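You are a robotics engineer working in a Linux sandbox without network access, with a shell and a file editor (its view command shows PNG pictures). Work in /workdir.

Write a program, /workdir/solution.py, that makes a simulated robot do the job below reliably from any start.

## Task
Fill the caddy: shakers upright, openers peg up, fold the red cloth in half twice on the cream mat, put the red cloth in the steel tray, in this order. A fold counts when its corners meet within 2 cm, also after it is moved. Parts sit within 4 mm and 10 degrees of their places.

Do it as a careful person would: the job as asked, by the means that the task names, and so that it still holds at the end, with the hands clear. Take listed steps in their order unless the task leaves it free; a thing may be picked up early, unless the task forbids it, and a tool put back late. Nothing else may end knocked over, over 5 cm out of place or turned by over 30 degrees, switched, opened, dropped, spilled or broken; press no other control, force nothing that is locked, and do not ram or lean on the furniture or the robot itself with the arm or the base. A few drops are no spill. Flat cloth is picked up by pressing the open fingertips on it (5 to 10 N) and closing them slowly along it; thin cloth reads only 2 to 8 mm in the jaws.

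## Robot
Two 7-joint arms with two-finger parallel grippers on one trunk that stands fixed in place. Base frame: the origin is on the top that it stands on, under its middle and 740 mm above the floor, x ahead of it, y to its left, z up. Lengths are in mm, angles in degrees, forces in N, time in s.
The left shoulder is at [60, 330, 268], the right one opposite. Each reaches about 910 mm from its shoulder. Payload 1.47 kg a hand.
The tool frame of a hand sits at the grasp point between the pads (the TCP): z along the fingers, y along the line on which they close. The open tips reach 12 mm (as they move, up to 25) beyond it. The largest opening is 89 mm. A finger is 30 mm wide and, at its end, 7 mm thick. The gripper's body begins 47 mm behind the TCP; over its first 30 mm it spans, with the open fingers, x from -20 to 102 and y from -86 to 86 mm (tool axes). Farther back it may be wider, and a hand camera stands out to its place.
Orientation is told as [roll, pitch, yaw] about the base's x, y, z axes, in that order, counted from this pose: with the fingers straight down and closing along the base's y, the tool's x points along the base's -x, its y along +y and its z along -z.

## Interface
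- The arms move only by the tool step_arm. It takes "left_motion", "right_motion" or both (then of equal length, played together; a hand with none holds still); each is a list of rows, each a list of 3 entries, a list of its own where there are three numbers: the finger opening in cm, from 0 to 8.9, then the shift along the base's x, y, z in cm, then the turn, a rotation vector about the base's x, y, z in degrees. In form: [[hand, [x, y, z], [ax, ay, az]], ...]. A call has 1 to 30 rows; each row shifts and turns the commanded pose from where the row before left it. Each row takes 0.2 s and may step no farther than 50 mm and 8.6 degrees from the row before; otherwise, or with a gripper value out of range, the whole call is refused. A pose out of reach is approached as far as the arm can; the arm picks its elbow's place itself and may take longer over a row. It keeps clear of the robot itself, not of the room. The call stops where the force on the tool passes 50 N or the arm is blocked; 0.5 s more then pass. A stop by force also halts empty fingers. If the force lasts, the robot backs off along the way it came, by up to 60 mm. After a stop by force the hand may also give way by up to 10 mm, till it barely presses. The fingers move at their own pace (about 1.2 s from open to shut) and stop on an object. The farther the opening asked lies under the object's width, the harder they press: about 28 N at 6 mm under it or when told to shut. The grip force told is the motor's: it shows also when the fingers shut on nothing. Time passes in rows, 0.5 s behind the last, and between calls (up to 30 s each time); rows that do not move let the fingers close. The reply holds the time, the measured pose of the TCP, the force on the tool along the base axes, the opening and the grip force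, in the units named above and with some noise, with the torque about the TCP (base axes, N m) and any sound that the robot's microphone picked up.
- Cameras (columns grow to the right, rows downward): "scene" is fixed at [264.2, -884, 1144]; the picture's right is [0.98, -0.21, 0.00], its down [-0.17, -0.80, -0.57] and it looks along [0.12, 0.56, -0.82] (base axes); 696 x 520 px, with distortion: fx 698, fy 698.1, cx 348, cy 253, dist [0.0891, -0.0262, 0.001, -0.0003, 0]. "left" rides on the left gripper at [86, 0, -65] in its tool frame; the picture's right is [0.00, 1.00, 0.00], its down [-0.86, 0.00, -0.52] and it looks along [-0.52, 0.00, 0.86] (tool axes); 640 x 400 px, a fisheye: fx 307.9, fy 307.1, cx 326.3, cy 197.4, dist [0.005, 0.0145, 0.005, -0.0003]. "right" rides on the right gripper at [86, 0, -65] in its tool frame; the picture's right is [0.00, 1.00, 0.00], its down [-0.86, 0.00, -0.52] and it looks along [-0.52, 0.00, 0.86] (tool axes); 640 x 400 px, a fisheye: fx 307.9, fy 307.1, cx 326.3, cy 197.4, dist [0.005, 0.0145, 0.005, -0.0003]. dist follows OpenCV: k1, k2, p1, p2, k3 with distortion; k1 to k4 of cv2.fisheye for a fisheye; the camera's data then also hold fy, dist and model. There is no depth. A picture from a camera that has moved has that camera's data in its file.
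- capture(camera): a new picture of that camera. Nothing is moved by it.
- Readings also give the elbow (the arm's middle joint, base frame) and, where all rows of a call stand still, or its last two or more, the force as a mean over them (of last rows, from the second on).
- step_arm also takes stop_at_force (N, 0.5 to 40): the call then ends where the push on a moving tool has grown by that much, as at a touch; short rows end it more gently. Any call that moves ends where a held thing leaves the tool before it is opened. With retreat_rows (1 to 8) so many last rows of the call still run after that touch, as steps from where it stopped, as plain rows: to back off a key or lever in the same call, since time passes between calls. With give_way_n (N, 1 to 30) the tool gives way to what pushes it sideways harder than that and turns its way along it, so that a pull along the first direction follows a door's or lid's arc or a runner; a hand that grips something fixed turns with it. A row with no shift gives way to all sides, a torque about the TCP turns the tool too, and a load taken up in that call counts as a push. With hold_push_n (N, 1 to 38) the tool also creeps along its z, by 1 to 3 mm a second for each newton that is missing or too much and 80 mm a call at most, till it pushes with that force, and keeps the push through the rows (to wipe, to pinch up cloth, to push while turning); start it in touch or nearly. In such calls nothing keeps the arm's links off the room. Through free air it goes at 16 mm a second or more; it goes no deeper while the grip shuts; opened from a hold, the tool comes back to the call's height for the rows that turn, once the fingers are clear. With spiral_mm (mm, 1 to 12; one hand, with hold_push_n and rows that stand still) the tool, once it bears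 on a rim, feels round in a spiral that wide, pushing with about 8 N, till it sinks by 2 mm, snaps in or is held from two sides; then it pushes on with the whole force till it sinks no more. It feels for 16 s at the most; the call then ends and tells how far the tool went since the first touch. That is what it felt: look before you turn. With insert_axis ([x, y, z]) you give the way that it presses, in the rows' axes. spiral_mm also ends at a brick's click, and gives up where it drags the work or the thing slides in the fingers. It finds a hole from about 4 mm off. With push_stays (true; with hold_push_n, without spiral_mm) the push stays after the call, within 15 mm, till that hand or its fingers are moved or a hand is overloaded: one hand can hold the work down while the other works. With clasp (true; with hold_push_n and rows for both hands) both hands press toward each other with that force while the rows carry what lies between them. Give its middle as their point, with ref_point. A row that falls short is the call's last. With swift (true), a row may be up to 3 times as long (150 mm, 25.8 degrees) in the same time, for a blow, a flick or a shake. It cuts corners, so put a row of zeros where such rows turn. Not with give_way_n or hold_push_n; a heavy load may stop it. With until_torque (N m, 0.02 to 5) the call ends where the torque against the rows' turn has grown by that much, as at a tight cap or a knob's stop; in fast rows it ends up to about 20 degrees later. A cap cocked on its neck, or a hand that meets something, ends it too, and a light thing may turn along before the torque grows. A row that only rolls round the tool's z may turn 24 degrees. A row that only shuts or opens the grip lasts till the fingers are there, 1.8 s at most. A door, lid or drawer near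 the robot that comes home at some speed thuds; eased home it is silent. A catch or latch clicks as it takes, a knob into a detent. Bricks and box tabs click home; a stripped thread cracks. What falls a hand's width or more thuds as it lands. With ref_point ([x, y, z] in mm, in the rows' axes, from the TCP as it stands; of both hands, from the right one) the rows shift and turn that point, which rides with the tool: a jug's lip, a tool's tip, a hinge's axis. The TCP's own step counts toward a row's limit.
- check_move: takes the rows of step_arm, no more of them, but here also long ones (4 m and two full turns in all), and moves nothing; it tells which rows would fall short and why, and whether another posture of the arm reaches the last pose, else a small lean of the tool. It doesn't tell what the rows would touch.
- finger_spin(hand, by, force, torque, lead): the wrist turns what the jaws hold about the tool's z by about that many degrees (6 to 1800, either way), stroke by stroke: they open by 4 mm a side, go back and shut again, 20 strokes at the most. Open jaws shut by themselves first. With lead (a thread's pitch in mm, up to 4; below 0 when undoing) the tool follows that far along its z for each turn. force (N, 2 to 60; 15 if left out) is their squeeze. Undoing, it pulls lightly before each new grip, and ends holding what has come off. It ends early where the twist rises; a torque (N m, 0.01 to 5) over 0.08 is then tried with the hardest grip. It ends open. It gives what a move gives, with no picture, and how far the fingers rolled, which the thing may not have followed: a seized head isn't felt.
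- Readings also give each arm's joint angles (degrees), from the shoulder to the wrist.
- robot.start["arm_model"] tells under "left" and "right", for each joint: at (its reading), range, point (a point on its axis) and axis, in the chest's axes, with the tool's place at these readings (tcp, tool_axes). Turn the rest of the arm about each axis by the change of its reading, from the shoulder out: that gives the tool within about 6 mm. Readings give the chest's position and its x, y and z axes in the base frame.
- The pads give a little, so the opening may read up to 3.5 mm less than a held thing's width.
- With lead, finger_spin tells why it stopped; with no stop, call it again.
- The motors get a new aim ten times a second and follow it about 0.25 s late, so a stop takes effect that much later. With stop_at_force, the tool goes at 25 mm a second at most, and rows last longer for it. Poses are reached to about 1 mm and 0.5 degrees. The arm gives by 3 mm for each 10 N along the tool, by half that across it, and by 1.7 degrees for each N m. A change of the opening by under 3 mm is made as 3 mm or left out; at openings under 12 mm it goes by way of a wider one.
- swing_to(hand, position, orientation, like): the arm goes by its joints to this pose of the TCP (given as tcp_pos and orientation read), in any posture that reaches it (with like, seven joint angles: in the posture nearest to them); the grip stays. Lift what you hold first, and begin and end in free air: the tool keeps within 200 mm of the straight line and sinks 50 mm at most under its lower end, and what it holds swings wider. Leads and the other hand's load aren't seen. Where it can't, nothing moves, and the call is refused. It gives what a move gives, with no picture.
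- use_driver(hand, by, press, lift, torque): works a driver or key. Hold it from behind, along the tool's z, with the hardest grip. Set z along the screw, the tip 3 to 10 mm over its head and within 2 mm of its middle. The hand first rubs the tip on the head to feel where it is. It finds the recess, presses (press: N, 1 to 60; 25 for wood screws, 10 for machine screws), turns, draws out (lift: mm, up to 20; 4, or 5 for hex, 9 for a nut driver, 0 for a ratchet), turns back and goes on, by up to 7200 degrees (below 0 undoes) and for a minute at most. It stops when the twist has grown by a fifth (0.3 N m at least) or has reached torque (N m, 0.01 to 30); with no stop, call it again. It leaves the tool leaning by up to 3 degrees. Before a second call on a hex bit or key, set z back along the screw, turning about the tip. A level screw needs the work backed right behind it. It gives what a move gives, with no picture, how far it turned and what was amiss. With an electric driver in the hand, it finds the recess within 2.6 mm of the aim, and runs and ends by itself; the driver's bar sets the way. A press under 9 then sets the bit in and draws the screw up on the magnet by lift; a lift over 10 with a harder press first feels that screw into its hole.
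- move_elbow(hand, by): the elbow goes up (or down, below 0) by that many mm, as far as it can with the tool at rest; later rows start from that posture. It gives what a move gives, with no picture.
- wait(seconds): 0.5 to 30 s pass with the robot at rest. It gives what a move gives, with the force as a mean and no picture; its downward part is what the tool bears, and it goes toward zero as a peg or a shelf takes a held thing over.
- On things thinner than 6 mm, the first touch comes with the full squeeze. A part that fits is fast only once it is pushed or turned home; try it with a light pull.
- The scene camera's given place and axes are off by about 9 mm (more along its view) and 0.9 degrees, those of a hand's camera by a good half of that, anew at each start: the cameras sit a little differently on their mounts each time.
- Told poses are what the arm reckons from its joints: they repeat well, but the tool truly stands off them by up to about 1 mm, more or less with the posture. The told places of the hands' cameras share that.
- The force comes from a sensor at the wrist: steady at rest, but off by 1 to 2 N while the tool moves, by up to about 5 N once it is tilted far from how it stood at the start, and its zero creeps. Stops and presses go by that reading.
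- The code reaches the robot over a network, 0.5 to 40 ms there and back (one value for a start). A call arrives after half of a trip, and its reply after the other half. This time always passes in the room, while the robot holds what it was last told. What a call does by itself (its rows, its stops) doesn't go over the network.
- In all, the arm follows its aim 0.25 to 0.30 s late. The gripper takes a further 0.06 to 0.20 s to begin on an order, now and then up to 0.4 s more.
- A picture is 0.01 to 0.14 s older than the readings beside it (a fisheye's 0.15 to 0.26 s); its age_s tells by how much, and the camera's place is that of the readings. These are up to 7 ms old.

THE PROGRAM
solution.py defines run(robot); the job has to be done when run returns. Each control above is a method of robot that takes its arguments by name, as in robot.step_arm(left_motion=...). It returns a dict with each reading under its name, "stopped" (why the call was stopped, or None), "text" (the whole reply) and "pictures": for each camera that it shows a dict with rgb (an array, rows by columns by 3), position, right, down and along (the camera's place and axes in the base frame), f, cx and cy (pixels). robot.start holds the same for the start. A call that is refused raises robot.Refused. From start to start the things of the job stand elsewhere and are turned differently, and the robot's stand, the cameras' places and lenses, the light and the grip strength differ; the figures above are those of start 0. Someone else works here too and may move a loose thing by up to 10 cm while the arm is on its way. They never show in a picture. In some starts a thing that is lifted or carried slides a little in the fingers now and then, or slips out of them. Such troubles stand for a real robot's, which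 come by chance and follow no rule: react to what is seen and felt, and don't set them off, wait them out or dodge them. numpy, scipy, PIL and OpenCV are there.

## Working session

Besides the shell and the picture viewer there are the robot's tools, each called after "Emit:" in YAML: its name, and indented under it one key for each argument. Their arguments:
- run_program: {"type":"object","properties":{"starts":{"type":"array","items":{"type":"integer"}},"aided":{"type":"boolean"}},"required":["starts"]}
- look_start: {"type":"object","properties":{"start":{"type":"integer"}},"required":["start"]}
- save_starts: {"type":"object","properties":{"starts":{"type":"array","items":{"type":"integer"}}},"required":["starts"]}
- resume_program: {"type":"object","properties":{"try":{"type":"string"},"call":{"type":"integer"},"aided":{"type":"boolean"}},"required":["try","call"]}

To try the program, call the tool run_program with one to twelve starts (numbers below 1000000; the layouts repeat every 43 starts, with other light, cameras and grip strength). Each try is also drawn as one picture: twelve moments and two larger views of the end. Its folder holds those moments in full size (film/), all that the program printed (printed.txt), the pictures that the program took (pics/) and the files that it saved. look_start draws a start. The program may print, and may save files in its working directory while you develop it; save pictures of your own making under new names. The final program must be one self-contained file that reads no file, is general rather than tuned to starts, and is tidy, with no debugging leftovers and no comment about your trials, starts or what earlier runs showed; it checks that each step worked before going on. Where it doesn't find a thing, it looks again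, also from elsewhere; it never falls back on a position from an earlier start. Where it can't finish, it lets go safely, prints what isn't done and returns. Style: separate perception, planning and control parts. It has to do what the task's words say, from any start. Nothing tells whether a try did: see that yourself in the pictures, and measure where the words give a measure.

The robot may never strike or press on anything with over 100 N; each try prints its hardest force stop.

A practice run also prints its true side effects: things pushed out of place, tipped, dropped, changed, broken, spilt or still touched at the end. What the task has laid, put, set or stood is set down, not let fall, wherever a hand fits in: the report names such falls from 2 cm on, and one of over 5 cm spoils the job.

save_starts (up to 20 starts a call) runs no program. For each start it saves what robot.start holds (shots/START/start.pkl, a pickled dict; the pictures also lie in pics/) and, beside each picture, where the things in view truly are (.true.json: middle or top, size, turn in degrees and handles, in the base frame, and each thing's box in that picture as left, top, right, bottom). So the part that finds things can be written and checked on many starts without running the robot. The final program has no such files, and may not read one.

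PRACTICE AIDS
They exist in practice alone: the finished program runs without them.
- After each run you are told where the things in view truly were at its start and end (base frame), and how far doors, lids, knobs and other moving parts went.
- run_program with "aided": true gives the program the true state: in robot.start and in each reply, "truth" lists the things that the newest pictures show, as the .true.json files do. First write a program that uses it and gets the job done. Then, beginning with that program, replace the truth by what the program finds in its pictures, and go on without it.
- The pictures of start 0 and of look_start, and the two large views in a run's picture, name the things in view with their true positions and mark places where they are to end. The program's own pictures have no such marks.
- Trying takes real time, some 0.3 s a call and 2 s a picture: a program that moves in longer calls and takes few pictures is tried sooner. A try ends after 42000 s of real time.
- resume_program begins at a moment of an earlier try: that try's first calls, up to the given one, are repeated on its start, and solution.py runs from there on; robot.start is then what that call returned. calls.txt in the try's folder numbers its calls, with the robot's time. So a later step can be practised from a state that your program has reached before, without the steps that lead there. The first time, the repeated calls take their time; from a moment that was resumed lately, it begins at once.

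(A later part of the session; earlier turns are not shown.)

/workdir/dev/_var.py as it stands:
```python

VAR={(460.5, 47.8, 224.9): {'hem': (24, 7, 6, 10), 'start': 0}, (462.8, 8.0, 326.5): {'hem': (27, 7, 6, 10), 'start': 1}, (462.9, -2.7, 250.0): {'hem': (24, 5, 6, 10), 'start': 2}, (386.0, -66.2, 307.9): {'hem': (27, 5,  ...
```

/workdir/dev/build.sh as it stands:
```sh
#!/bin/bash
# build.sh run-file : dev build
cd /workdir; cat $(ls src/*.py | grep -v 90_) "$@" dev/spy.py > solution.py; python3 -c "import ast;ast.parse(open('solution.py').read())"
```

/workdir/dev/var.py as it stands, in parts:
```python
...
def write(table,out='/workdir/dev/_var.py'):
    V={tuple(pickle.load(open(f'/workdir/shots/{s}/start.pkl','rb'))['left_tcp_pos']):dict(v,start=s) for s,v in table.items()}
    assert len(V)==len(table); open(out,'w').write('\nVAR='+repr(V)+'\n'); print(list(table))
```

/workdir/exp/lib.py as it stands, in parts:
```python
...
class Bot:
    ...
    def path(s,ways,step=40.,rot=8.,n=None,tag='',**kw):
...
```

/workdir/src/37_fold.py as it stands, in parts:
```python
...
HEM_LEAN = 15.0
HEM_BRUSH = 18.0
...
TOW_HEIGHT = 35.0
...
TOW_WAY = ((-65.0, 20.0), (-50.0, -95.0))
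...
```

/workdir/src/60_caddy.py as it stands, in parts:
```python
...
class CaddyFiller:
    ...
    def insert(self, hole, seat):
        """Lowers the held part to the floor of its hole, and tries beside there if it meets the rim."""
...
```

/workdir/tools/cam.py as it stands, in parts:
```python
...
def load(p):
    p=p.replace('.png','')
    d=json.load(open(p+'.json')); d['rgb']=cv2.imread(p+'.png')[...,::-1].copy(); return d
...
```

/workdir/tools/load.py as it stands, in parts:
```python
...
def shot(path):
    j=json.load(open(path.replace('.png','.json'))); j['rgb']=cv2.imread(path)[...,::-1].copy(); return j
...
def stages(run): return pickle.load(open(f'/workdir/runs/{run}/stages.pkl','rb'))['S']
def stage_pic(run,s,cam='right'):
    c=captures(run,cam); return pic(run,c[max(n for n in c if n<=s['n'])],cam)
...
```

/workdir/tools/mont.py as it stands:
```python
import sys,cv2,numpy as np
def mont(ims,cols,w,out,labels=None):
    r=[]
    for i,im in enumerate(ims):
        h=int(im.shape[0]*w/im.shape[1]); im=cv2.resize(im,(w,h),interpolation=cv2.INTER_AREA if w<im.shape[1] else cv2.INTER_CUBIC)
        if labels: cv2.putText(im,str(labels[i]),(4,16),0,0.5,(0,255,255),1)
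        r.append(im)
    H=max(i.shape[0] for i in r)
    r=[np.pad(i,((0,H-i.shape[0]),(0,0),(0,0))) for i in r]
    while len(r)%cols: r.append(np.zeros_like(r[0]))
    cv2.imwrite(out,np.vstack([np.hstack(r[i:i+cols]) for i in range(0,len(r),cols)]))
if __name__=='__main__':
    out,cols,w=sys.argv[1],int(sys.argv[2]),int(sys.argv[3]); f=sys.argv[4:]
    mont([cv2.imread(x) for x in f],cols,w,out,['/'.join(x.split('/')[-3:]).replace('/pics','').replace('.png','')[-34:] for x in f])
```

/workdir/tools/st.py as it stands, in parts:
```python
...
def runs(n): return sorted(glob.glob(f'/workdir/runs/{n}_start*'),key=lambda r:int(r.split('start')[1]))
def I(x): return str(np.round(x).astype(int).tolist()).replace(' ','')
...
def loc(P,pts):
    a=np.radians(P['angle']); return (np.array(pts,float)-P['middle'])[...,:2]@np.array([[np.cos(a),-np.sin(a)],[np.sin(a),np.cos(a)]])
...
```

```bash
cd /workdir; python3 - <<'E'
import sys; sys.path.insert(0,'dev'); from var import write
W2=((-85.,20.),(-72.,-90.))
write({0:dict(),1:dict(ir=30,sp=(0,3),TOW_HEIGHT=60.),2:dict(ir=45,sp=(0,10),TOW_WAY=W2),3:dict(ir=45,sp=(5,5),HEM_LEAN=30.,TOW_WAY=W2,TOW_HEIGHT=60.),
4:dict(ir=60,sp=(8,8)),5:dict(ir=60,sp=(4,14),TOW_HEIGHT=60.),9:dict(ir=70,sp=(10,12),TOW_WAY=W2),13:dict(ir=70,sp=(10,12),HEM_BRUSH=14.,TOW_HEIGHT=80.),
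14:dict(ir=80,sp=(12,14),TOW_WAY=W2,TOW_HEIGHT=60.),8:dict(ir=80,single=1),11:dict(ir=95,single=1,TOW_WAY=W2),7:dict(ir=95,single=1,HEM_LEAN=35.,TOW_HEIGHT=60.)})
E
dev/build.sh dev/r3.py dev/_var.py
```

```text
[0, 1, 2, 3, 4, 5, 9, 13, 14, 8, 11, 7]
```

Emit:
run_program:
  starts: [0,1,2,3,4,5,9,13,14,8,11,7]
  aided: true

```text
start 0: the program ran to its end; ended at 190 s after 96 calls; force stops 0; side effects: none; picture: runs/023_start0/film.png
truly, at the start (base frame, mm): stall caddy middle [351.0, -336.0, 16.0], turned 4.0 degrees; salt shaker middle [154.0, -274.0, 37.0], turned -149.0 degrees; peg opener middle [370.0, -247.0, 9.0], turned -87.0 degrees; mint shaker middle [161.0, -161.0, 37.0], turned 70.0 degrees; peg opener middle [403.0, -177.0, 9.0], turned -82.0 degrees; spice shaker middle [289.0, -251.0, 37.0], turned -92.0 degrees; red cloth middle [421.0, 21.0, 5.0], its own corners [[228.0, 172.0, 5.0], [223.0, -110.0, 6.0], [605.0, -123.0, 5.0], [611.0, 159.0, 5.0]], 100% lying open; cream mat top [429.0, 30.0, 4.0], turned -90.0 degrees; tray top [640.0, -266.0, 4.0], turned -3.0 degrees; steel tray middle [640.0, -266.0, 10.0], turned -3.0 degrees
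truly, at the end (base frame, mm): stall caddy middle [351.0, -336.0, 16.0], turned 4.0 degrees; salt shaker middle [154.0, -274.0, 37.0], turned -149.0 degrees; peg opener middle [370.0, -247.0, 9.0], turned -87.0 degrees; mint shaker middle [161.0, -161.0, 37.0], turned 70.0 degrees; peg opener middle [403.0, -177.0, 9.0], turned -82.0 degrees; spice shaker middle [289.0, -251.0, 37.0], turned -92.0 degrees; red cloth middle [670.0, -285.0, 8.0], its own corners [[575.0, -214.0, 7.0], [579.0, -217.0, 13.0], [588.0, -228.0, 22.0], [582.0, -217.0, 5.0]], 27% lying open; cream mat top [429.0, 30.0, 4.0], turned -90.0 degrees; tray top [640.0, -266.0, 4.0], turned -3.0 degrees; steel tray middle [640.0, -266.0, 10.0], turned -3.0 degrees
Done 189.5

start 1: the program ran to its end; ended at 182 s after 93 calls; force stops 0; side effects: none; picture: runs/023_start1/film.png
truly, at the start (base frame, mm): stall caddy middle [322.0, -334.0, 16.0], turned -3.0 degrees; salt shaker middle [288.0, -253.0, 37.0], turned -118.0 degrees; peg opener middle [238.0, -163.0, 9.0], turned -92.0 degrees; mint shaker middle [418.0, -244.0, 37.0], turned 16.0 degrees; peg opener middle [349.0, -166.0, 9.0], turned -93.0 degrees; spice shaker middle [129.0, -212.0, 37.0], turned -145.0 degrees; red cloth middle [430.0, 30.0, 5.0], its own corners [[235.0, 179.0, 5.0], [233.0, -104.0, 6.0], [616.0, -113.0, 5.0], [619.0, 170.0, 5.0]], 100% lying open; cream mat top [429.0, 30.0, 4.0], turned -90.0 degrees; tray top [629.0, -257.0, 4.0], turned 0.0 degrees; steel tray middle [629.0, -257.0, 10.0], turned 0.0 degrees
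truly, at the end (base frame, mm): stall caddy middle [322.0, -334.0, 16.0], turned -3.0 degrees; salt shaker middle [288.0, -253.0, 37.0], turned -118.0 degrees; peg opener middle [238.0, -163.0, 9.0], turned -92.0 degrees; mint shaker middle [418.0, -244.0, 37.0], turned 16.0 degrees; peg opener middle [349.0, -166.0, 9.0], turned -93.0 degrees; spice shaker middle [129.0, -212.0, 37.0], turned -145.0 degrees; red cloth middle [621.0, -299.0, 11.0], its own corners [[515.0, -249.0, 7.0], [515.0, -247.0, 12.0], [525.0, -255.0, 17.0], [524.0, -253.0, 5.0]], 25% lying open; cream mat top [429.0, 30.0, 4.0], turned -90.0 degrees; tray top [629.0, -257.0, 4.0], turned 0.0 degrees; steel tray middle [629.0, -257.0, 10.0], turned 0.0 degrees
! Trying again, because the hands cannot get at the cloth.
! Trying again, because the hands cannot get at the cloth.
! Trying again, because the hands cannot get at the cloth.
!! <run_path>.Failure: the cloth did not get into the tray

start 2: the program ran to its end; ended at 134 s after 64 calls; force stops 0; side effects: none; picture: runs/023_start2/film.png
truly, at the start (base frame, mm): stall caddy middle [295.0, -385.0, 16.0], turned -4.0 degrees; salt shaker middle [130.0, -99.0, 37.0], turned -132.0 degrees; peg opener middle [217.0, -232.0, 9.0], turned -117.0 degrees; mint shaker middle [334.0, -289.0, 37.0], turned -165.0 degrees; peg opener middle [366.0, -221.0, 9.0], turned -91.0 degrees; spice shaker middle [399.0, -289.0, 37.0], turned -68.0 degrees; red cloth middle [445.0, -18.0, 5.0], its own corners [[251.0, 132.0, 5.0], [248.0, -150.0, 6.0], [630.0, -161.0, 5.0], [634.0, 121.0, 5.0]], 100% lying open; cream mat top [429.0, -20.0, 4.0], turned -90.0 degrees; tray top [645.0, -325.0, 4.0], turned 1.0 degrees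; steel tray middle [645.0, -325.0, 10.0], turned 1.0 degrees
truly, at the end (base frame, mm): stall caddy middle [295.0, -385.0, 16.0], turned -4.0 degrees; salt shaker middle [130.0, -99.0, 37.0], turned -132.0 degrees; peg opener middle [217.0, -232.0, 9.0], turned -117.0 degrees; mint shaker middle [334.0, -289.0, 37.0], turned -165.0 degrees; peg opener middle [366.0, -221.0, 9.0], turned -91.0 degrees; spice shaker middle [399.0, -289.0, 37.0], turned -68.0 degrees; red cloth middle [469.0, -13.0, 6.0], its own corners [[377.0, 136.0, 7.0], [372.0, -147.0, 7.0], [374.0, -149.0, 5.0], [387.0, 133.0, 5.0]], 53% lying open; cream mat top [429.0, -20.0, 4.0], turned -90.0 degrees; tray top [645.0, -325.0, 4.0], turned 1.0 degrees
! Trying again, because the hands cannot get at the cloth.
! Trying again, because the hands cannot get at the cloth.
! Trying again, because the hands cannot get at the cloth.
! Trying again, because the hands cannot get at the cloth.
!! <run_path>.Failure: the cloth did not fold again

start 3: the program ran to its end; ended at 151 s after 69 calls; force stops 0; side effects: none; picture: runs/023_start3/film.png
truly, at the start (base frame, mm): stall caddy middle [332.0, -344.0, 16.0], turned 3.0 degrees; salt shaker middle [126.0, -203.0, 37.0], turned -54.0 degrees; peg opener middle [261.0, -190.0, 9.0], turned -82.0 degrees; mint shaker middle [296.0, -244.0, 37.0], turned -131.0 degrees; peg opener middle [383.0, -172.0, 9.0], turned -97.0 degrees; spice shaker middle [426.0, -235.0, 37.0], turned -107.0 degrees; red cloth middle [430.0, 30.0, 5.0], its own corners [[235.0, 179.0, 5.0], [233.0, -104.0, 6.0], [616.0, -113.0, 5.0], [619.0, 170.0, 5.0]], 100% lying open; cream mat top [429.0, 30.0, 4.0], turned -90.0 degrees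; tray top [629.0, -257.0, 4.0], turned 0.0 degrees; steel tray middle [629.0, -257.0, 10.0], turned 0.0 degrees
truly, at the end (base frame, mm): stall caddy middle [332.0, -344.0, 16.0], turned 3.0 degrees; peg opener middle [261.0, -190.0, 9.0], turned -82.0 degrees; mint shaker middle [296.0, -244.0, 37.0], turned -131.0 degrees; peg opener middle [383.0, -172.0, 9.0], turned -97.0 degrees; spice shaker middle [426.0, -235.0, 37.0], turned -107.0 degrees; red cloth middle [469.0, 124.0, 8.0], its own corners [[357.0, 192.0, 5.0], [365.0, 155.0, 12.0], [373.0, 133.0, 13.0], [373.0, 195.0, 5.0]], 30% lying open; cream mat top [429.0, 30.0, 4.0], turned -90.0 degrees; tray top [629.0, -257.0, 4.0], turned 0.0 degrees
!! <run_path>.Failure: the cloth did not fold again: it lies askew

start 4: the program ran to its end; ended at 200 s after 96 calls; force stops 0; side effects: none; picture: runs/023_start4/film.png
truly, at the start (base frame, mm): stall caddy middle [479.0, -384.0, 16.0], turned 43.0 degrees; salt shaker middle [402.0, -335.0, 37.0], turned 124.0 degrees; peg opener middle [371.0, -293.0, 9.0], turned -46.0 degrees; mint shaker middle [524.0, -204.0, 37.0], turned -132.0 degrees; peg opener middle [462.0, -198.0, 9.0], turned -44.0 degrees; spice shaker middle [288.0, -362.0, 37.0], turned -140.0 degrees; red cloth middle [354.0, -28.0, 5.0], its own corners [[110.0, -61.0, 5.0], [309.0, -262.0, 6.0], [586.0, 3.0, 5.0], [388.0, 204.0, 5.0]], 100% lying open; cream mat top [353.0, -29.0, 4.0], turned -45.0 degrees; tray top [697.0, -90.0, 4.0], turned 45.0 degrees; steel tray middle [697.0, -90.0, 10.0], turned 45.0 degrees
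truly, at the end (base frame, mm): stall caddy middle [479.0, -384.0, 16.0], turned 43.0 degrees; salt shaker middle [402.0, -335.0, 37.0], turned 124.0 degrees; peg opener middle [371.0, -293.0, 9.0], turned -46.0 degrees; mint shaker middle [524.0, -204.0, 37.0], turned -132.0 degrees; peg opener middle [462.0, -198.0, 9.0], turned -44.0 degrees; spice shaker middle [288.0, -362.0, 37.0], turned -140.0 degrees; red cloth middle [737.0, -75.0, 9.0], its own corners [[612.0, -73.0, 6.0], [622.0, -74.0, 11.0], [759.0, -149.0, 23.0], [621.0, -68.0, 5.0]], 26% lying open; cream mat top [353.0, -29.0, 4.0], turned -45.0 degrees; tray top [697.0, -90.0, 4.0], turned 45.0 degrees; steel tray middle [697.0, -90.0, 10.0], turned 45.0 degrees
Done 199.8

start 5: the program ran to its end; ended at 166 s after 73 calls; force stops 0; side effects: none; picture: runs/023_start5/film.png
truly, at the start (base frame, mm): stall caddy middle [278.0, -395.0, 16.0], turned 0.0 degrees; salt shaker middle [130.0, -250.0, 37.0], turned 118.0 degrees; peg opener middle [213.0, -218.0, 9.0], turned -86.0 degrees; mint shaker middle [313.0, -308.0, 37.0], turned -99.0 degrees; peg opener middle [383.0, -227.0, 9.0], turned -86.0 degrees; spice shaker middle [376.0, -291.0, 37.0], turned -57.0 degrees; red cloth middle [387.0, -27.0, 5.0], its own corners [[194.0, 124.0, 5.0], [189.0, -159.0, 6.0], [572.0, -171.0, 5.0], [577.0, 111.0, 5.0]], 100% lying open; cream mat top [379.0, -20.0, 4.0], turned -90.0 degrees; tray top [586.0, -312.0, 4.0], turned 1.0 degrees; steel tray middle [586.0, -312.0, 10.0], turned 1.0 degrees
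truly, at the end (base frame, mm): stall caddy middle [278.0, -395.0, 16.0], turned 0.0 degrees; salt shaker middle [130.0, -250.0, 37.0], turned 118.0 degrees; peg opener middle [213.0, -218.0, 9.0], turned -86.0 degrees; mint shaker middle [313.0, -308.0, 37.0], turned -99.0 degrees; peg opener middle [383.0, -227.0, 9.0], turned -86.0 degrees; spice shaker middle [376.0, -291.0, 37.0], turned -57.0 degrees; red cloth middle [421.0, 55.0, 10.0], its own corners [[314.0, 133.0, 6.0], [330.0, 126.0, 27.0], [466.0, -44.0, 5.0], [325.0, 127.0, 5.0]], 30% lying open; cream mat top [379.0, -20.0, 4.0], turned -90.0 degrees; tray top [586.0, -312.0, 4.0], turned 1.0 degrees
!! <run_path>.Failure: the cloth did not fold again: it lies askew

start 9: the program ran to its end; ended at 161 s after 72 calls; force stops 0; side effects: none; picture: runs/023_start9/film.png
truly, at the start (base frame, mm): stall caddy middle [467.0, -364.0, 16.0], turned 45.0 degrees; salt shaker middle [385.0, -312.0, 37.0], turned -106.0 degrees; peg opener middle [289.0, -312.0, 9.0], turned -55.0 degrees; mint shaker middle [224.0, -370.0, 37.0], turned 53.0 degrees; peg opener middle [401.0, -196.0, 9.0], turned -41.0 degrees; spice shaker middle [481.0, -222.0, 37.0], turned 101.0 degrees; red cloth middle [275.0, -38.0, 5.0], its own corners [[31.0, -64.0, 5.0], [224.0, -270.0, 6.0], [507.0, -13.0, 5.0], [315.0, 193.0, 5.0]], 100% lying open; cream mat top [282.0, -29.0, 4.0], turned -45.0 degrees; tray top [634.0, -94.0, 4.0], turned 44.0 degrees; steel tray middle [634.0, -94.0, 10.0], turned 44.0 degrees
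truly, at the end (base frame, mm): stall caddy middle [467.0, -364.0, 16.0], turned 45.0 degrees; salt shaker middle [385.0, -312.0, 37.0], turned -106.0 degrees; peg opener middle [289.0, -312.0, 9.0], turned -55.0 degrees; mint shaker middle [224.0, -370.0, 37.0], turned 53.0 degrees; peg opener middle [401.0, -196.0, 9.0], turned -41.0 degrees; spice shaker middle [481.0, -222.0, 37.0], turned 101.0 degrees; red cloth middle [250.0, 58.0, 11.0], its own corners [[127.0, 16.0, 5.0], [136.0, 76.0, 10.0], [325.0, -18.0, 5.0], [134.0, 50.0, 6.0]], 29% lying open; cream mat top [282.0, -29.0, 4.0], turned -45.0 degrees; tray top [634.0, -94.0, 4.0], turned 44.0 degrees; steel tray middle [634.0, -94.0, 10.0], turned 44.0 degrees
!! <run_path>.Failure: the cloth did not fold again: it lies askew

start 13: the program ran to its end; ended at 158 s after 72 calls; force stops 0; side effects: none; picture: runs/023_start13/film.png
truly, at the start (base frame, mm): stall caddy middle [468.0, -302.0, 16.0], turned 45.0 degrees; salt shaker middle [402.0, -210.0, 37.0], turned -121.0 degrees; peg opener middle [309.0, -224.0, 9.0], turned -45.0 degrees; mint shaker middle [304.0, -319.0, 37.0], turned 150.0 degrees; peg opener middle [377.0, -152.0, 9.0], turned -54.0 degrees; spice shaker middle [480.0, -178.0, 37.0], turned 49.0 degrees; red cloth middle [297.0, 48.0, 5.0], its own corners [[55.0, 10.0, 5.0], [258.0, -186.0, 6.0], [528.0, 84.0, 5.0], [326.0, 281.0, 5.0]], 100% lying open; cream mat top [282.0, 42.0, 4.0], turned -45.0 degrees; tray top [645.0, -20.0, 4.0], turned 42.0 degrees; steel tray middle [645.0, -20.0, 10.0], turned 42.0 degrees
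truly, at the end (base frame, mm): stall caddy middle [468.0, -302.0, 16.0], turned 45.0 degrees; salt shaker middle [402.0, -210.0, 37.0], turned -121.0 degrees; peg opener middle [309.0, -224.0, 9.0], turned -45.0 degrees; mint shaker middle [304.0, -319.0, 37.0], turned 150.0 degrees; peg opener middle [377.0, -152.0, 9.0], turned -54.0 degrees; spice shaker middle [480.0, -178.0, 37.0], turned 49.0 degrees; red cloth middle [296.0, 179.0, 11.0], its own corners [[170.0, 146.0, 5.0], [171.0, 149.0, 18.0], [407.0, 128.0, 5.0], [183.0, 168.0, 5.0]], 31% lying open; cream mat top [282.0, 42.0, 4.0], turned -45.0 degrees; tray top [645.0, -20.0, 4.0], turned 42.0 degrees; steel tray middle [645.0, -20.0, 10.0], turned 42.0 degrees
!! <run_path>.Failure: the cloth did not fold again: it lies askew

start 14: the program ran to its end; ended at 257 s after 122 calls; force stops 0; side effects: none; picture: runs/023_start14/film.png
truly, at the start (base frame, mm): stall caddy middle [275.0, -341.0, 16.0], turned -4.0 degrees; salt shaker middle [131.0, -183.0, 37.0], turned 93.0 degrees; peg opener middle [237.0, -190.0, 9.0], turned -88.0 degrees; mint shaker middle [123.0, -12.0, 37.0], turned -44.0 degrees; peg opener middle [357.0, -197.0, 9.0], turned -112.0 degrees; spice shaker middle [231.0, -244.0, 37.0], turned 91.0 degrees; red cloth middle [380.0, 30.0, 5.0], its own corners [[185.0, 179.0, 5.0], [183.0, -104.0, 6.0], [566.0, -113.0, 5.0], [569.0, 170.0, 5.0]], 100% lying open; cream mat top [379.0, 30.0, 4.0], turned -90.0 degrees; tray top [588.0, -276.0, 4.0], turned 0.0 degrees; steel tray middle [588.0, -276.0, 10.0], turned 0.0 degrees
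truly, at the end (base frame, mm): stall caddy middle [275.0, -341.0, 16.0], turned -4.0 degrees; salt shaker middle [131.0, -183.0, 37.0], turned 93.0 degrees; peg opener middle [237.0, -190.0, 9.0], turned -88.0 degrees; peg opener middle [357.0, -197.0, 9.0], turned -112.0 degrees; spice shaker middle [231.0, -244.0, 37.0], turned 91.0 degrees; red cloth middle [421.0, 38.0, 6.0], its own corners [[328.0, 186.0, 7.0], [323.0, -96.0, 8.0], [326.0, -99.0, 5.0], [338.0, 184.0, 5.0]], 53% lying open; cream mat top [379.0, 30.0, 4.0], turned -90.0 degrees; tray top [588.0, -276.0, 4.0], turned 0.0 degrees
! Trying again, because the cloth has moved.
! Trying again, because the cloth has moved.
! Trying again, because the cloth has moved.
! Trying again, because the cloth has moved.
!! <run_path>.Failure: the cloth did not fold again

start 8: the program ran to its end; ended at 140 s after 69 calls; force stops 0; side effects: none; picture: runs/023_start8/film.png
truly, at the start (base frame, mm): stall caddy middle [325.0, -348.0, 16.0], turned 0.0 degrees; salt shaker middle [176.0, -164.0, 37.0], turned -62.0 degrees; peg opener middle [325.0, -231.0, 9.0], turned -115.0 degrees; mint shaker middle [242.0, -257.0, 37.0], turned -93.0 degrees; peg opener middle [389.0, -169.0, 9.0], turned -86.0 degrees; spice shaker middle [445.0, -232.0, 37.0], turned 64.0 degrees; red cloth middle [430.0, 30.0, 5.0], its own corners [[235.0, 179.0, 5.0], [233.0, -104.0, 6.0], [616.0, -113.0, 5.0], [619.0, 170.0, 5.0]], 100% lying open; cream mat top [429.0, 30.0, 4.0], turned -90.0 degrees; tray top [644.0, -270.0, 4.0], turned -3.0 degrees; steel tray middle [644.0, -270.0, 10.0], turned -3.0 degrees
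truly, at the end (base frame, mm): stall caddy middle [325.0, -348.0, 16.0], turned 0.0 degrees; salt shaker middle [176.0, -164.0, 37.0], turned -62.0 degrees; peg opener middle [325.0, -231.0, 9.0], turned -115.0 degrees; mint shaker middle [242.0, -257.0, 37.0], turned -93.0 degrees; peg opener middle [389.0, -169.0, 9.0], turned -86.0 degrees; spice shaker middle [445.0, -232.0, 37.0], turned 64.0 degrees; red cloth middle [464.0, 103.0, 9.0], its own corners [[383.0, 203.0, 7.0], [387.0, 199.0, 8.0], [360.0, -42.0, 12.0], [388.0, 199.0, 5.0]], 37% lying open; cream mat top [429.0, 30.0, 4.0], turned -90.0 degrees; tray top [644.0, -270.0, 4.0], turned -3.0 degrees
!! <run_path>.Failure: the cloth did not fold again: it lies askew

start 11: the program ran to its end; ended at 167 s after 80 calls; force stops 0; side effects: none; picture: runs/023_start11/film.png
truly, at the start (base frame, mm): stall caddy middle [346.0, -347.0, 16.0], turned -1.0 degrees; salt shaker middle [112.0, -132.0, 37.0], turned 43.0 degrees; peg opener middle [216.0, -171.0, 9.0], turned -84.0 degrees; mint shaker middle [353.0, -216.0, 37.0], turned -93.0 degrees; peg opener middle [436.0, -174.0, 9.0], turned -84.0 degrees; spice shaker middle [263.0, -236.0, 37.0], turned -41.0 degrees; red cloth middle [420.0, 36.0, 5.0], its own corners [[220.0, 178.0, 5.0], [228.0, -104.0, 6.0], [611.0, -100.0, 5.0], [603.0, 182.0, 5.0]], 100% lying open; cream mat top [429.0, 30.0, 4.0], turned -90.0 degrees; tray top [632.0, -269.0, 4.0], turned -1.0 degrees; steel tray middle [632.0, -269.0, 10.0], turned -1.0 degrees
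truly, at the end (base frame, mm): stall caddy middle [346.0, -347.0, 16.0], turned -1.0 degrees; salt shaker middle [112.0, -132.0, 37.0], turned 43.0 degrees; peg opener middle [216.0, -171.0, 9.0], turned -84.0 degrees; mint shaker middle [353.0, -216.0, 37.0], turned -93.0 degrees; peg opener middle [436.0, -174.0, 9.0], turned -84.0 degrees; spice shaker middle [263.0, -236.0, 37.0], turned -41.0 degrees; red cloth middle [469.0, 37.0, 6.0], its own corners [[377.0, 186.0, 7.0], [372.0, -97.0, 8.0], [375.0, -99.0, 5.0], [387.0, 183.0, 5.0]], 53% lying open; cream mat top [429.0, 30.0, 4.0], turned -90.0 degrees; tray top [632.0, -269.0, 4.0], turned -1.0 degrees; steel tray middle [632.0, -269.0, 10.0], turned -1.0 degrees
! Trying again, because the cloth has moved.
! Trying again, because the cloth has moved.
! Trying again, because the cloth has moved.
! Trying again, because the cloth has moved.
!! <run_path>.Failure: the cloth did not fold again

start 7: the program ran to its end; ended at 236 s after 113 calls; force stops 0; side effects: none; picture: runs/023_start7/film.png
truly, at the start (base frame, mm): stall caddy middle [538.0, -341.0, 16.0], turned 46.0 degrees; salt shaker middle [411.0, -357.0, 37.0], turned -125.0 degrees; peg opener middle [358.0, -309.0, 9.0], turned -48.0 degrees; mint shaker middle [368.0, -444.0, 37.0], turned 130.0 degrees; peg opener middle [447.0, -216.0, 9.0], turned -50.0 degrees; spice shaker middle [529.0, -228.0, 37.0], turned -153.0 degrees; red cloth middle [342.0, -23.0, 5.0], its own corners [[99.0, -54.0, 5.0], [297.0, -256.0, 6.0], [575.0, 7.0, 5.0], [377.0, 209.0, 5.0]], 100% lying open; cream mat top [353.0, -29.0, 4.0], turned -45.0 degrees; tray top [705.0, -90.0, 4.0], turned 44.0 degrees; steel tray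 middle [705.0, -90.0, 10.0], turned 44.0 degrees
truly, at the end (base frame, mm): stall caddy middle [538.0, -341.0, 16.0], turned 46.0 degrees; salt shaker middle [411.0, -357.0, 37.0], turned -125.0 degrees; peg opener middle [358.0, -309.0, 9.0], turned -48.0 degrees; mint shaker middle [368.0, -444.0, 37.0], turned 130.0 degrees; peg opener middle [447.0, -216.0, 9.0], turned -50.0 degrees; spice shaker middle [529.0, -228.0, 37.0], turned -153.0 degrees; red cloth middle [398.0, 26.0, 6.0], its own corners [[227.0, 66.0, 6.0], [423.0, -138.0, 8.0], [427.0, -137.0, 5.0], [237.0, 72.0, 5.0]], 53% lying open; cream mat top [353.0, -29.0, 4.0], turned -45.0 degrees; tray top [705.0, -90.0, 4.0], turned 44.0 degrees; steel tray middle [705.0, -90.0, 10.0], turned 44.0 degrees
! Trying again, because the cloth has moved.
! Trying again, because the cloth has moved.
! Trying again, because the cloth has moved.
! Trying again, because the cloth has moved.
!! <run_path>.Failure: the cloth did not fold again
```

```bash
cd /workdir; python3 tools/st.py 023 | sed 's/TOW_WAY=[^ ]*/W2/' | cut -c1-250; cat > tools/hem.py <<'E'
import sys; sys.path.insert(0,'/workdir/tools')
from load import *
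from st import runs,I,loc,sp
from mont import mont
ims=[];lab=[]
for r in runs(sys.argv[1]):
    run=r.split('/')[-1]
    try: D=pickle.load(open(r+'/stages.pkl','rb'))
    except Exception: continue
    S=D['S']
    for i,s in enumerate(S):
        if s['tag']=='top':
            pre,lift=S[i-2],S[i-1]; c=pre['c']
            rel=lambda s:np.c_[s['c']-s['tips'][0],s['z']]
            o=f"{run[9:]} w{lift['w'][0]}/{lift['w'][1]} pre 1{I(rel(pre)[1][:2])} 2{I(rel(pre)[2][:2])}"
            for x in S[i-1:i+2]:
                o+=f" |{x['tag']} 1{I(rel(x)[1])} 2{I(rel(x)[2])}"+(f" sl{I(x['c'][3]-c[3])}" if x['tag']!='laid' else f" 3{I(rel(x)[3][:2])}")
                if x['tag']=='top': o+=' aim'+(I(loc(dict(x['mat'],middle=np.zeros(3)),x['shift'])) if x['shift'] is not None else 'None')
            print(o)
            for x in S[i-1:i+3]:
                p=stage_pic(run,x); ims.append(p.shot['rgb'][...,::-1].copy()); lab.append(f"{run[9:]} {x['tag']}")
mont(ims,4,400,'/workdir/view/c.png',lab)
E
python3 tools/hem.py 023
```

```text
0:  w2.5/2.9 |1 L[-10,2] R[-5,3] w7.6/2.5 |2 *18/23* 0[-10,2] 1[-5,1] 2[5,-8] z[7,13,22,5] w4.0/24.3 |2 *19/24* 0[-7,3] 1[-3,0] 2[6,-11] z[7,13,22,5] tray[[-60,-94],[135,-75],[123,54],[-66,49]]
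1: ir=30 sp=(0,3) TOW_HEIGHT=60.0 w2.7/2.7 |1 L[-9,3] R[-5,3] w7.6/2.3 |2 *12/19* 0[-9,4] 1[-9,4] 2[0,-4] z[6,14,21,5] w4.8/24.4 |2 *13/15* 0[-9,4] 1[-9,6] 2[1,-2] z[7,12,17,5] tray[[-93,-120],[93,-88],[68,44],[-115,11]]
2: ir=45 sp=(0,10) W2 w2.7/2.7 |1 L[-10,3] R[-2,2]
3: ir=45 sp=(5,5) HEM_LEAN=30.0 W2 TOW_HEIGHT=60.0 w2.8/2.8 |1 L[-9,3] R[-4,4] w2.4/2.0 |2 *62/63* 0[-16,-3] 1[-8,-40] 2[0,-62] z[5,12,13,5]
4: ir=60 sp=(8,8) w2.9/2.9 |1 L[-11,4] R[-6,3] w2.3/2.9 |2 *184/185* 0[-14,-3] 1[-4,-8] 2[94,-152] z[5,11,14,5] w3.6/25.2 |2 *165/166* 0[-10,3] 1[-4,-5] 2[40,-155] z[6,11,23,5] tray[[-62,-68],[118,-94],[137,41],[-45,72]]
5: ir=60 sp=(4,14) TOW_HEIGHT=60.0 w2.7/2.7 |1 L[-9,4] R[-4,3] w2.1/2.4 |2 *233/233* 0[-11,6] 1[5,-1] 2[140,-172] z[6,27,5,5]
7: ir=95 single=1 HEM_LEAN=35.0 TOW_HEIGHT=60.0 w2.9/2.9 |1 L[-11,3] R[-4,2]
8: ir=80 single=1 w2.9/2.3 |1 L[-5,4] R[-4,4] w2.3/24.4 |2 *246/246* 0[-5,4] 1[-1,0] 2[-28,-241] z[7,8,12,5]
9: ir=70 sp=(10,12) W2 w2.9/2.9 |1 L[-10,4] R[-3,3] w2.0/2.3 |2 *211/211* 0[-29,-19] 1[20,17] 2[87,-183] z[5,10,5,6]
11: ir=95 single=1 W2 w3.0/3.0 |1 L[-10,3] R[-3,2]
13: ir=70 sp=(10,12) HEM_BRUSH=14.0 TOW_HEIGHT=80.0 w2.8/2.8 |1 L[-11,4] R[-6,3] w2.0/2.0 |2 *238/238* 0[-25,-6] 1[-22,-5] 2[130,-187] z[5,18,5,5]
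14: ir=80 sp=(12,14) W2 TOW_HEIGHT=60.0 w2.7/2.7 |1 L[-10,2] R[-3,3]
0 w7.6/2.5 pre 1[-23,-10] 2[-18,-13] |lift 1[-21,-2,35] 2[-12,-2,26] sl[-10,0] |top 1[-22,-1,83] 2[-13,-3,75] sl[-10,1] aim[-9,2] |laid 1[-21,-1,20] 2[-13,-4,14] 3[-13,37]
1 w7.6/2.3 pre 1[-32,-10] 2[-27,-13] |lift 1[-29,-11,33] 2[-25,-1,27] sl[-6,1] |top 1[-28,-9,84] 2[-25,-1,73] sl[-5,3] aim[-5,5] |laid 1[-28,-8,21] 2[-24,-2,13] 3[-22,34]
3 w2.4/2.0 pre 1[-45,-6] 2[-41,-10] |lift 1[-34,5,41] 2[-28,1,41] sl[-11,-5] |top 1[-42,5,70] 2[-41,-9,64] sl[-11,-5] aim[-18,-12] |laid 1[-40,5,16] 2[-39,-15,14] 3[-26,42]
4 w2.3/2.9 pre 1[-59,-6] 2[-53,-9] |lift 1[-40,-22,37] 2[-47,-36,10] sl[-2,-5] |top 1[-47,-10,90] 2[7,-102,9] sl[-3,-6] aim[-9,-12] |laid 1[-39,-13,38] 2[18,-132,14] 3[-51,34]
5 w2.1/2.4 pre 1[-60,-8] 2[-56,-11] |lift 1[-32,-23,29] 2[-44,-38,5] sl[-10,-4] |top 1[-25,-23,84] 2[57,-145,5] sl[-11,-6] aim[-13,-6] |laid 1[-22,-21,23] 2[76,-166,5] 3[-53,29]
8 w2.3/24.4 pre 1[-81,-3] 2[-77,-7] |lift 1[-63,-21,34] 2[-78,-30,5] sl[0,-1] |top 1[-53,-29,103] 2[-87,-199,17] sl[0,0] aim[0,-1] |laid 1[-62,5,49] 2[-104,-219,12] 3[-74,33]
9 w2.0/2.3 pre 1[-72,-3] 2[-69,-6] |lift 1[-34,-22,56] 2[-57,-27,5] sl[-3,4] |top 1[-47,6,102] 2[26,-128,5] sl[-4,3] aimNone |laid 1[-46,8,38] 2[15,-143,5] 3[-69,38]
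13 w2.0/2.0 pre 1[-71,-6] 2[-66,-9] |lift 1[-38,-12,67] 2[-55,-38,5] sl[-1,-2] |top 1[-38,-2,117] 2[32,-144,10] sl[-1,-2] aim[-17,-9] |laid 1[-38,-1,53] 2[64,-153,5] 3[-43,40]
```

View /workdir/view/c.png

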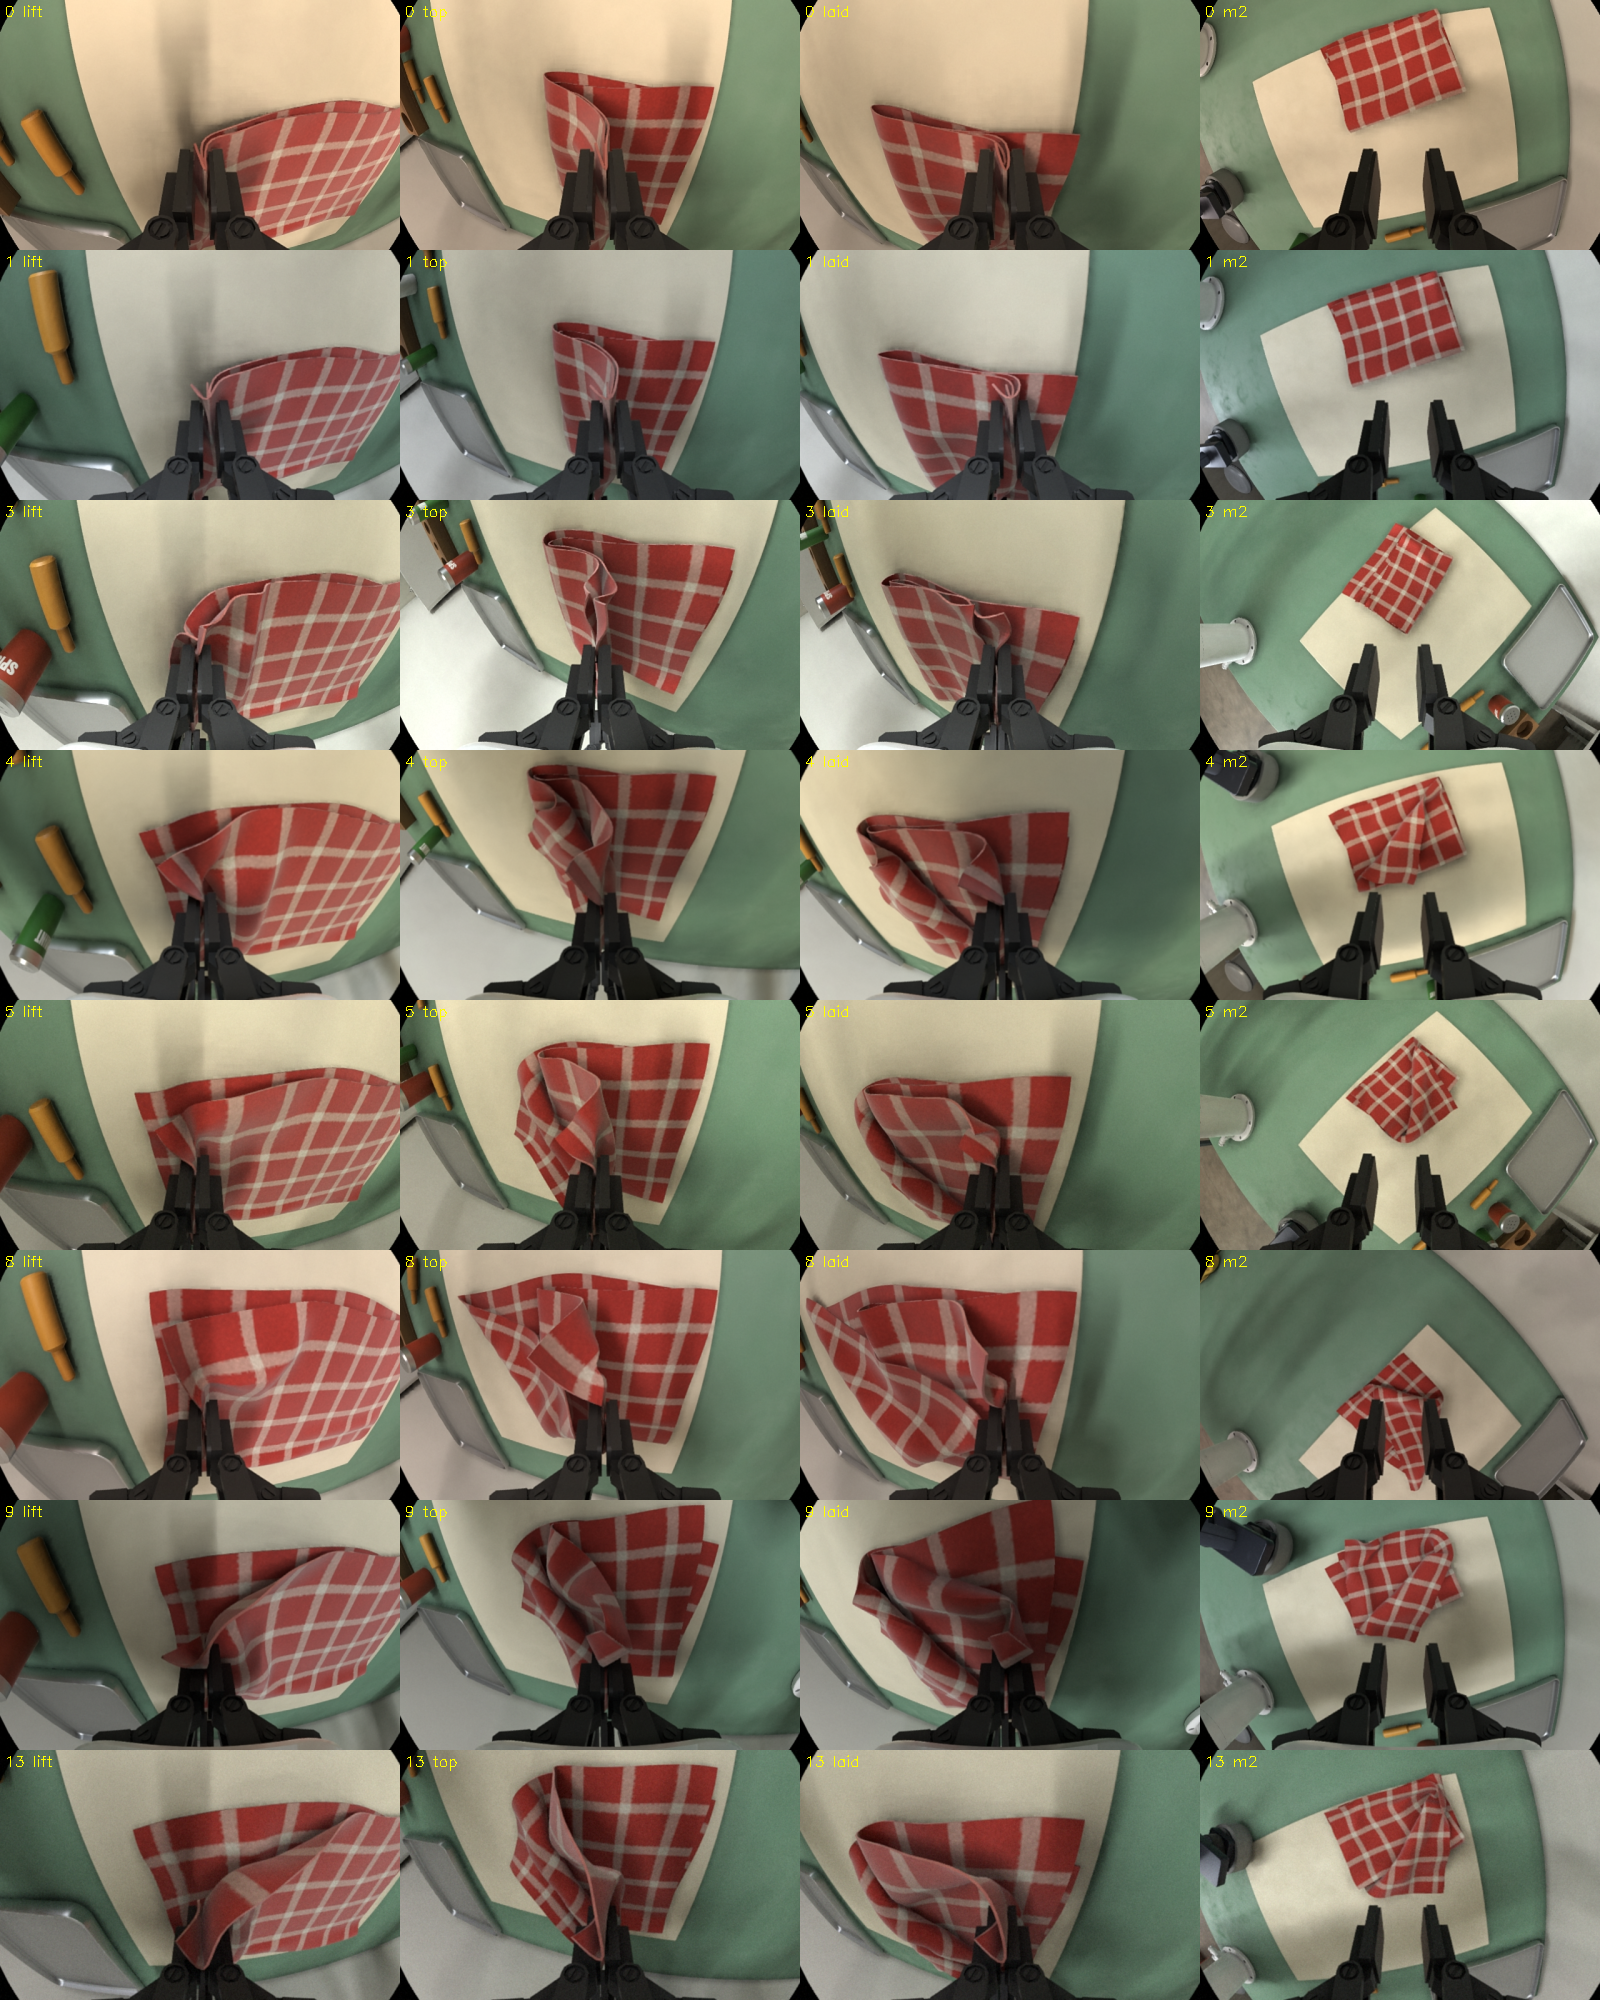

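```bash
cd /workdir; wc -l exp/e*.py dev/e*.py dev/s1.py; for r in 009 010 011 012 013 014 015; do d=$(ls -d runs/${r}_start* | head -1); echo "== $r"; grep -n "^def fold\|^def ridge\|^def second\|^def hem" $d/solution.py | tail -4; for x in runs/${r}_start*; do cat $x/out.txt $x/printed.txt 2>/dev/null | grep -m1 "{'" | cut -c1-110 | tr -d "' "; done | head -12 | tr '\n' ' '; echo; done | cut -c1-900
```

```text
   18 exp/e1.py
   25 exp/e2.py
   40 exp/e3.py
   65 exp/e4.py
  104 dev/e10.py
   95 dev/e5.py
  100 dev/e6.py
  106 dev/e7.py
  108 dev/e8.py
  108 dev/e9.py
   34 dev/s1.py
  803 total
== 009
{s:0,w2:50,F:10,mode:drag,z:35} {s:1,w2:60,F:10,mode:drag,z:35} {s:11,w2:50,F:10,mode:drag,z:70} {s:15,w2:60,F:10,mode:drag,z:70} {s:16,w2:60,F:16,mode:drag,z:70} {s:3,w2:60,F:16,mode:drag,z:35} {s:30,w2:80,F:10,mode:drag,z:70} {s:31,w2:50,F:10,mode:lift,z:0} {s:32,w2:60,F:10,mode:lift,z:0} {s:33,w2:60,F:16,mode:lift,z:0} {s:42,w2:80,F:10,mode:lift,z:0} {s:8,w2:80,F:10,mode:drag,z:35} 
== 010
#17check{stopped:None,text:"righthandwouldfallshort:row2,3(row2:thearmwouldmeettherobo #17check{stopped:None,text:everyrowisinreach,everyrowisinreach:} #17check{stopped:None,text:righthandwouldfallshort:row3(row3:joint2,4atitsend(1isat #17check{stopped:None,text:"righthandwouldfallshort:row1,2,3,4(row1:thearmwouldmeetth #17check{stopped:None,text:everyrowisinreach,everyrowisinreach:} #17check{stopped:None,text:righthandwouldfallshort:row1,2,3,4,5(row1:joint2,4atits #17check{stopped:None,text:everyrowisinreach,everyrowisinreach:} #17check{stopped:None,text:righthandwouldfallshort:row1,2,3,4,5(row1:joint2,4atits #17check{stopped:None,text:everyrowisinreach,everyrowisinreach:} #17check{stopped:None,text:everyrowisinreach,everyrowisinreach:} #17check{stopped:None,text:righthandwouldfallshort:row1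,2,3,4(row1:joint4atitsend(1 #17check{stopped:None,text:everyrowisinreach,everyrowisinreach:} 
== 011
#4[17.8]swing_to{hand:right,position:[310.2,-250.4,320.4],orientation:[-0.1,31.0,-179.9], #4[17.8]swing_to{hand:right,position:[309.6,-250.3,319.0],orientation:[0.0,31.2,180.0],l #4[17.7]swing_to{hand:right,position:[309.5,-249.5,321.2],orientation:[-0.1,31.1,-179.9], #4[17.4]swing_to{hand:right,position:[310.0,-250.2,320.7],orientation:[-0.1,31.1,-179.9], 
== 012
#4[17.2]swing_to{hand:right,position:[309.3,-249.5,320.2],orientation:[0.0,31.0,-179.9], #4[17.7]swing_to{hand:right,position:[309.2,-250.1,319.7],orientation:[0.1,31.2,180.0],l #4[17.7]swing_to{hand:right,position:[310.1,-250.1,320.2],orientation:[0.2,31.1,-180.0], #4[17.5]swing_to{hand:right,position:[310.0,-250.3,319.2],orientation:[-0.2,31.1,-179.9], #4[18.0]swing_to{hand:right,position:[309.3,-250.0,319.2],orientation:[0.1,31.0,-179.9], #6[21.9]swing_to{hand:right,position:[300.2,-209.9,299.6],orientation:[-0.3,31.1,89.7],l #4[17.6]swing_to{hand:right,position:[309.2,-249.9,319.5],orientation:[0.2,31.1,-180.0], #4[17.6]swing_to{hand:right,position:[309.5,-249.7,319.6],orientation:[0.1,30.9,-179.8], #4[17.7]swing_to{hand:right,position:[309.1,-249.9,321.0],orientation:[0.1,30.8,179.9],l #4[17.6]swing_to{hand:right,position:[309.5,-249.5,320.1],orientation:[-0.1,30.8,-180.0], #4[17.5]
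== 013
1172:def fold_poses(fold, pinch, yaw, direction, shift, aside):
{f2:{force:10,brush:35,drag:0,leads:(0,0)},h:{inset:22,opening:60},start:0} {f2:{force:22,brush:60,drag:10,leads:(-4,-4)},h:{inset:22,opening:60},start: {f2:{force:16,brush:60,drag:10,leads:(-4,-4)},h:{inset:12,opening:50},start: {f2:{force:22,brush:35,drag:0,leads:(-4,-4)},h:{inset:22,opening:60},start:1 {f2:{force:10,brush:60,drag:10,leads:(-4,-4)},h:{inset:12,opening:50},start: {f2:{force:16,brush:35,drag:0,leads:(-4,-4)},h:{inset:22,opening:60},start:2 {f2:{force:16,brush:60,drag:10,leads:(0,0)},h:{inset:22,opening:60},start:22 {f2:{force:22,brush:60,drag:10,leads:(0,0)},h:{inset:12,opening:50},start:23 {f2:{force:10,brush:35,drag:0,leads:(-4,-4)},h:{inset:12,opening:50},start:4 {f2:{force:22,brush:35,drag:0,leads:(0,0)},h:{inset:12,opening:50},start:5} {f2:{force:10,brush:60,drag:10,leads:(0,0)},h:{inset:22,opening:60},start:7} {f2:{force:16,brush:35,drag:0,leads:(0,0)},h:{inset:12,
== 014
1172:def fold_poses(fold, pinch, yaw, direction, shift, aside):
1770:def fold1(rig,room,o):
1781:def fold2(rig,room,o,k,v):
{f2:{a:36,o:-8,F:7,roll:4,lean:20},h:{at:mid,a:36,o:-10,F:6,roll {f2:{a:36,o:7,F:7,roll:0,lean:20},h:{at:mid,a:30,o:-10,F:6,roll: {f2:{a:46,o:7,F:7,roll:0,lean:20},h:{at:along,a:25,o:-25,F:7,roll {f2:{a:36,o:-8,F:12,roll:4,lean:20},h:{at:mid,a:36,o:-10,F:3,roll {f2:{a:40,o:7,F:12,roll:0,lean:20},h:{at:mid,a:36,o:-10,F:6,roll {f2:{a:28,o:-8,F:7,roll:4,lean:20},h:{at:mid,a:44,o:-10,F:6,roll {f2:{a:36,o:-8,F:7,roll:0,lean:0},h:{at:mid,a:30,o:-10,F:6,roll: {f2:{a:40,o:7,F:7,roll:0,lean:0},h:{at:mid,a:44,o:-10,F:6,roll: {f2:{a:28,o:-8,F:7,roll:0,lean:30},h:{at:corner,a:50,o:-6,F:6,rol {f2:{a:36,o:-8,F:4,roll:4,lean:10},h:{at:along,a:25,o:-25,F:7,rol {f2:{a:54,o:8,F:7,roll:0,lean:20},h:{at:mid,a:36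,o:-10,F:3,roll: {f2:{a:44,o:-8,F:7,roll:4,lean:20},h:{at:corner,a:50,o:-6,F:6,rol 
== 015
1172:def fold_poses(fold, pinch, yaw, direction, shift, aside):
1778:def fold1(rig,room,o):
1792:def fold2(rig,room,o,k,v):
{f2:{press:5},h:{at:corner,a:50},start:0} {f2:{il:45,tilt:6},h:{at:corner,a:40},start:1} {f2:{al:31},h:{at:corner,a:50,roll:0,F:4},start:11} {f2:{z:12,rel:16,brush:45},h:{at:cross,a:22,op:60},start:15} {f2:{lean:28},h:{at:corner,a:50},start:16} {f2:{il:45,tilt:6,press:5},h:{at:corner,a:60},start:3} {f2:{il:32,tilt:2,press:5,F:4},h:{at:corner,a:40},start:30} {f2:{a:32,al:32,F:4},h:{at:corner,a:60},start:31} {f2:{ir:8,il:8,lean:0},h:{at:cross,a:30,op:70},start:32} {f2:{ir:22,il:55,tilt:10,F:4},h:{at:corner,a:50,roll:0,F:4},start:3 {f2:{a:33,al:28,press:5,F:8},h:{at:cross,a:22,op:60},start:37} {f2:{il:8,press:5},h:{at:cross,a:30,op:70},start:8} 
```

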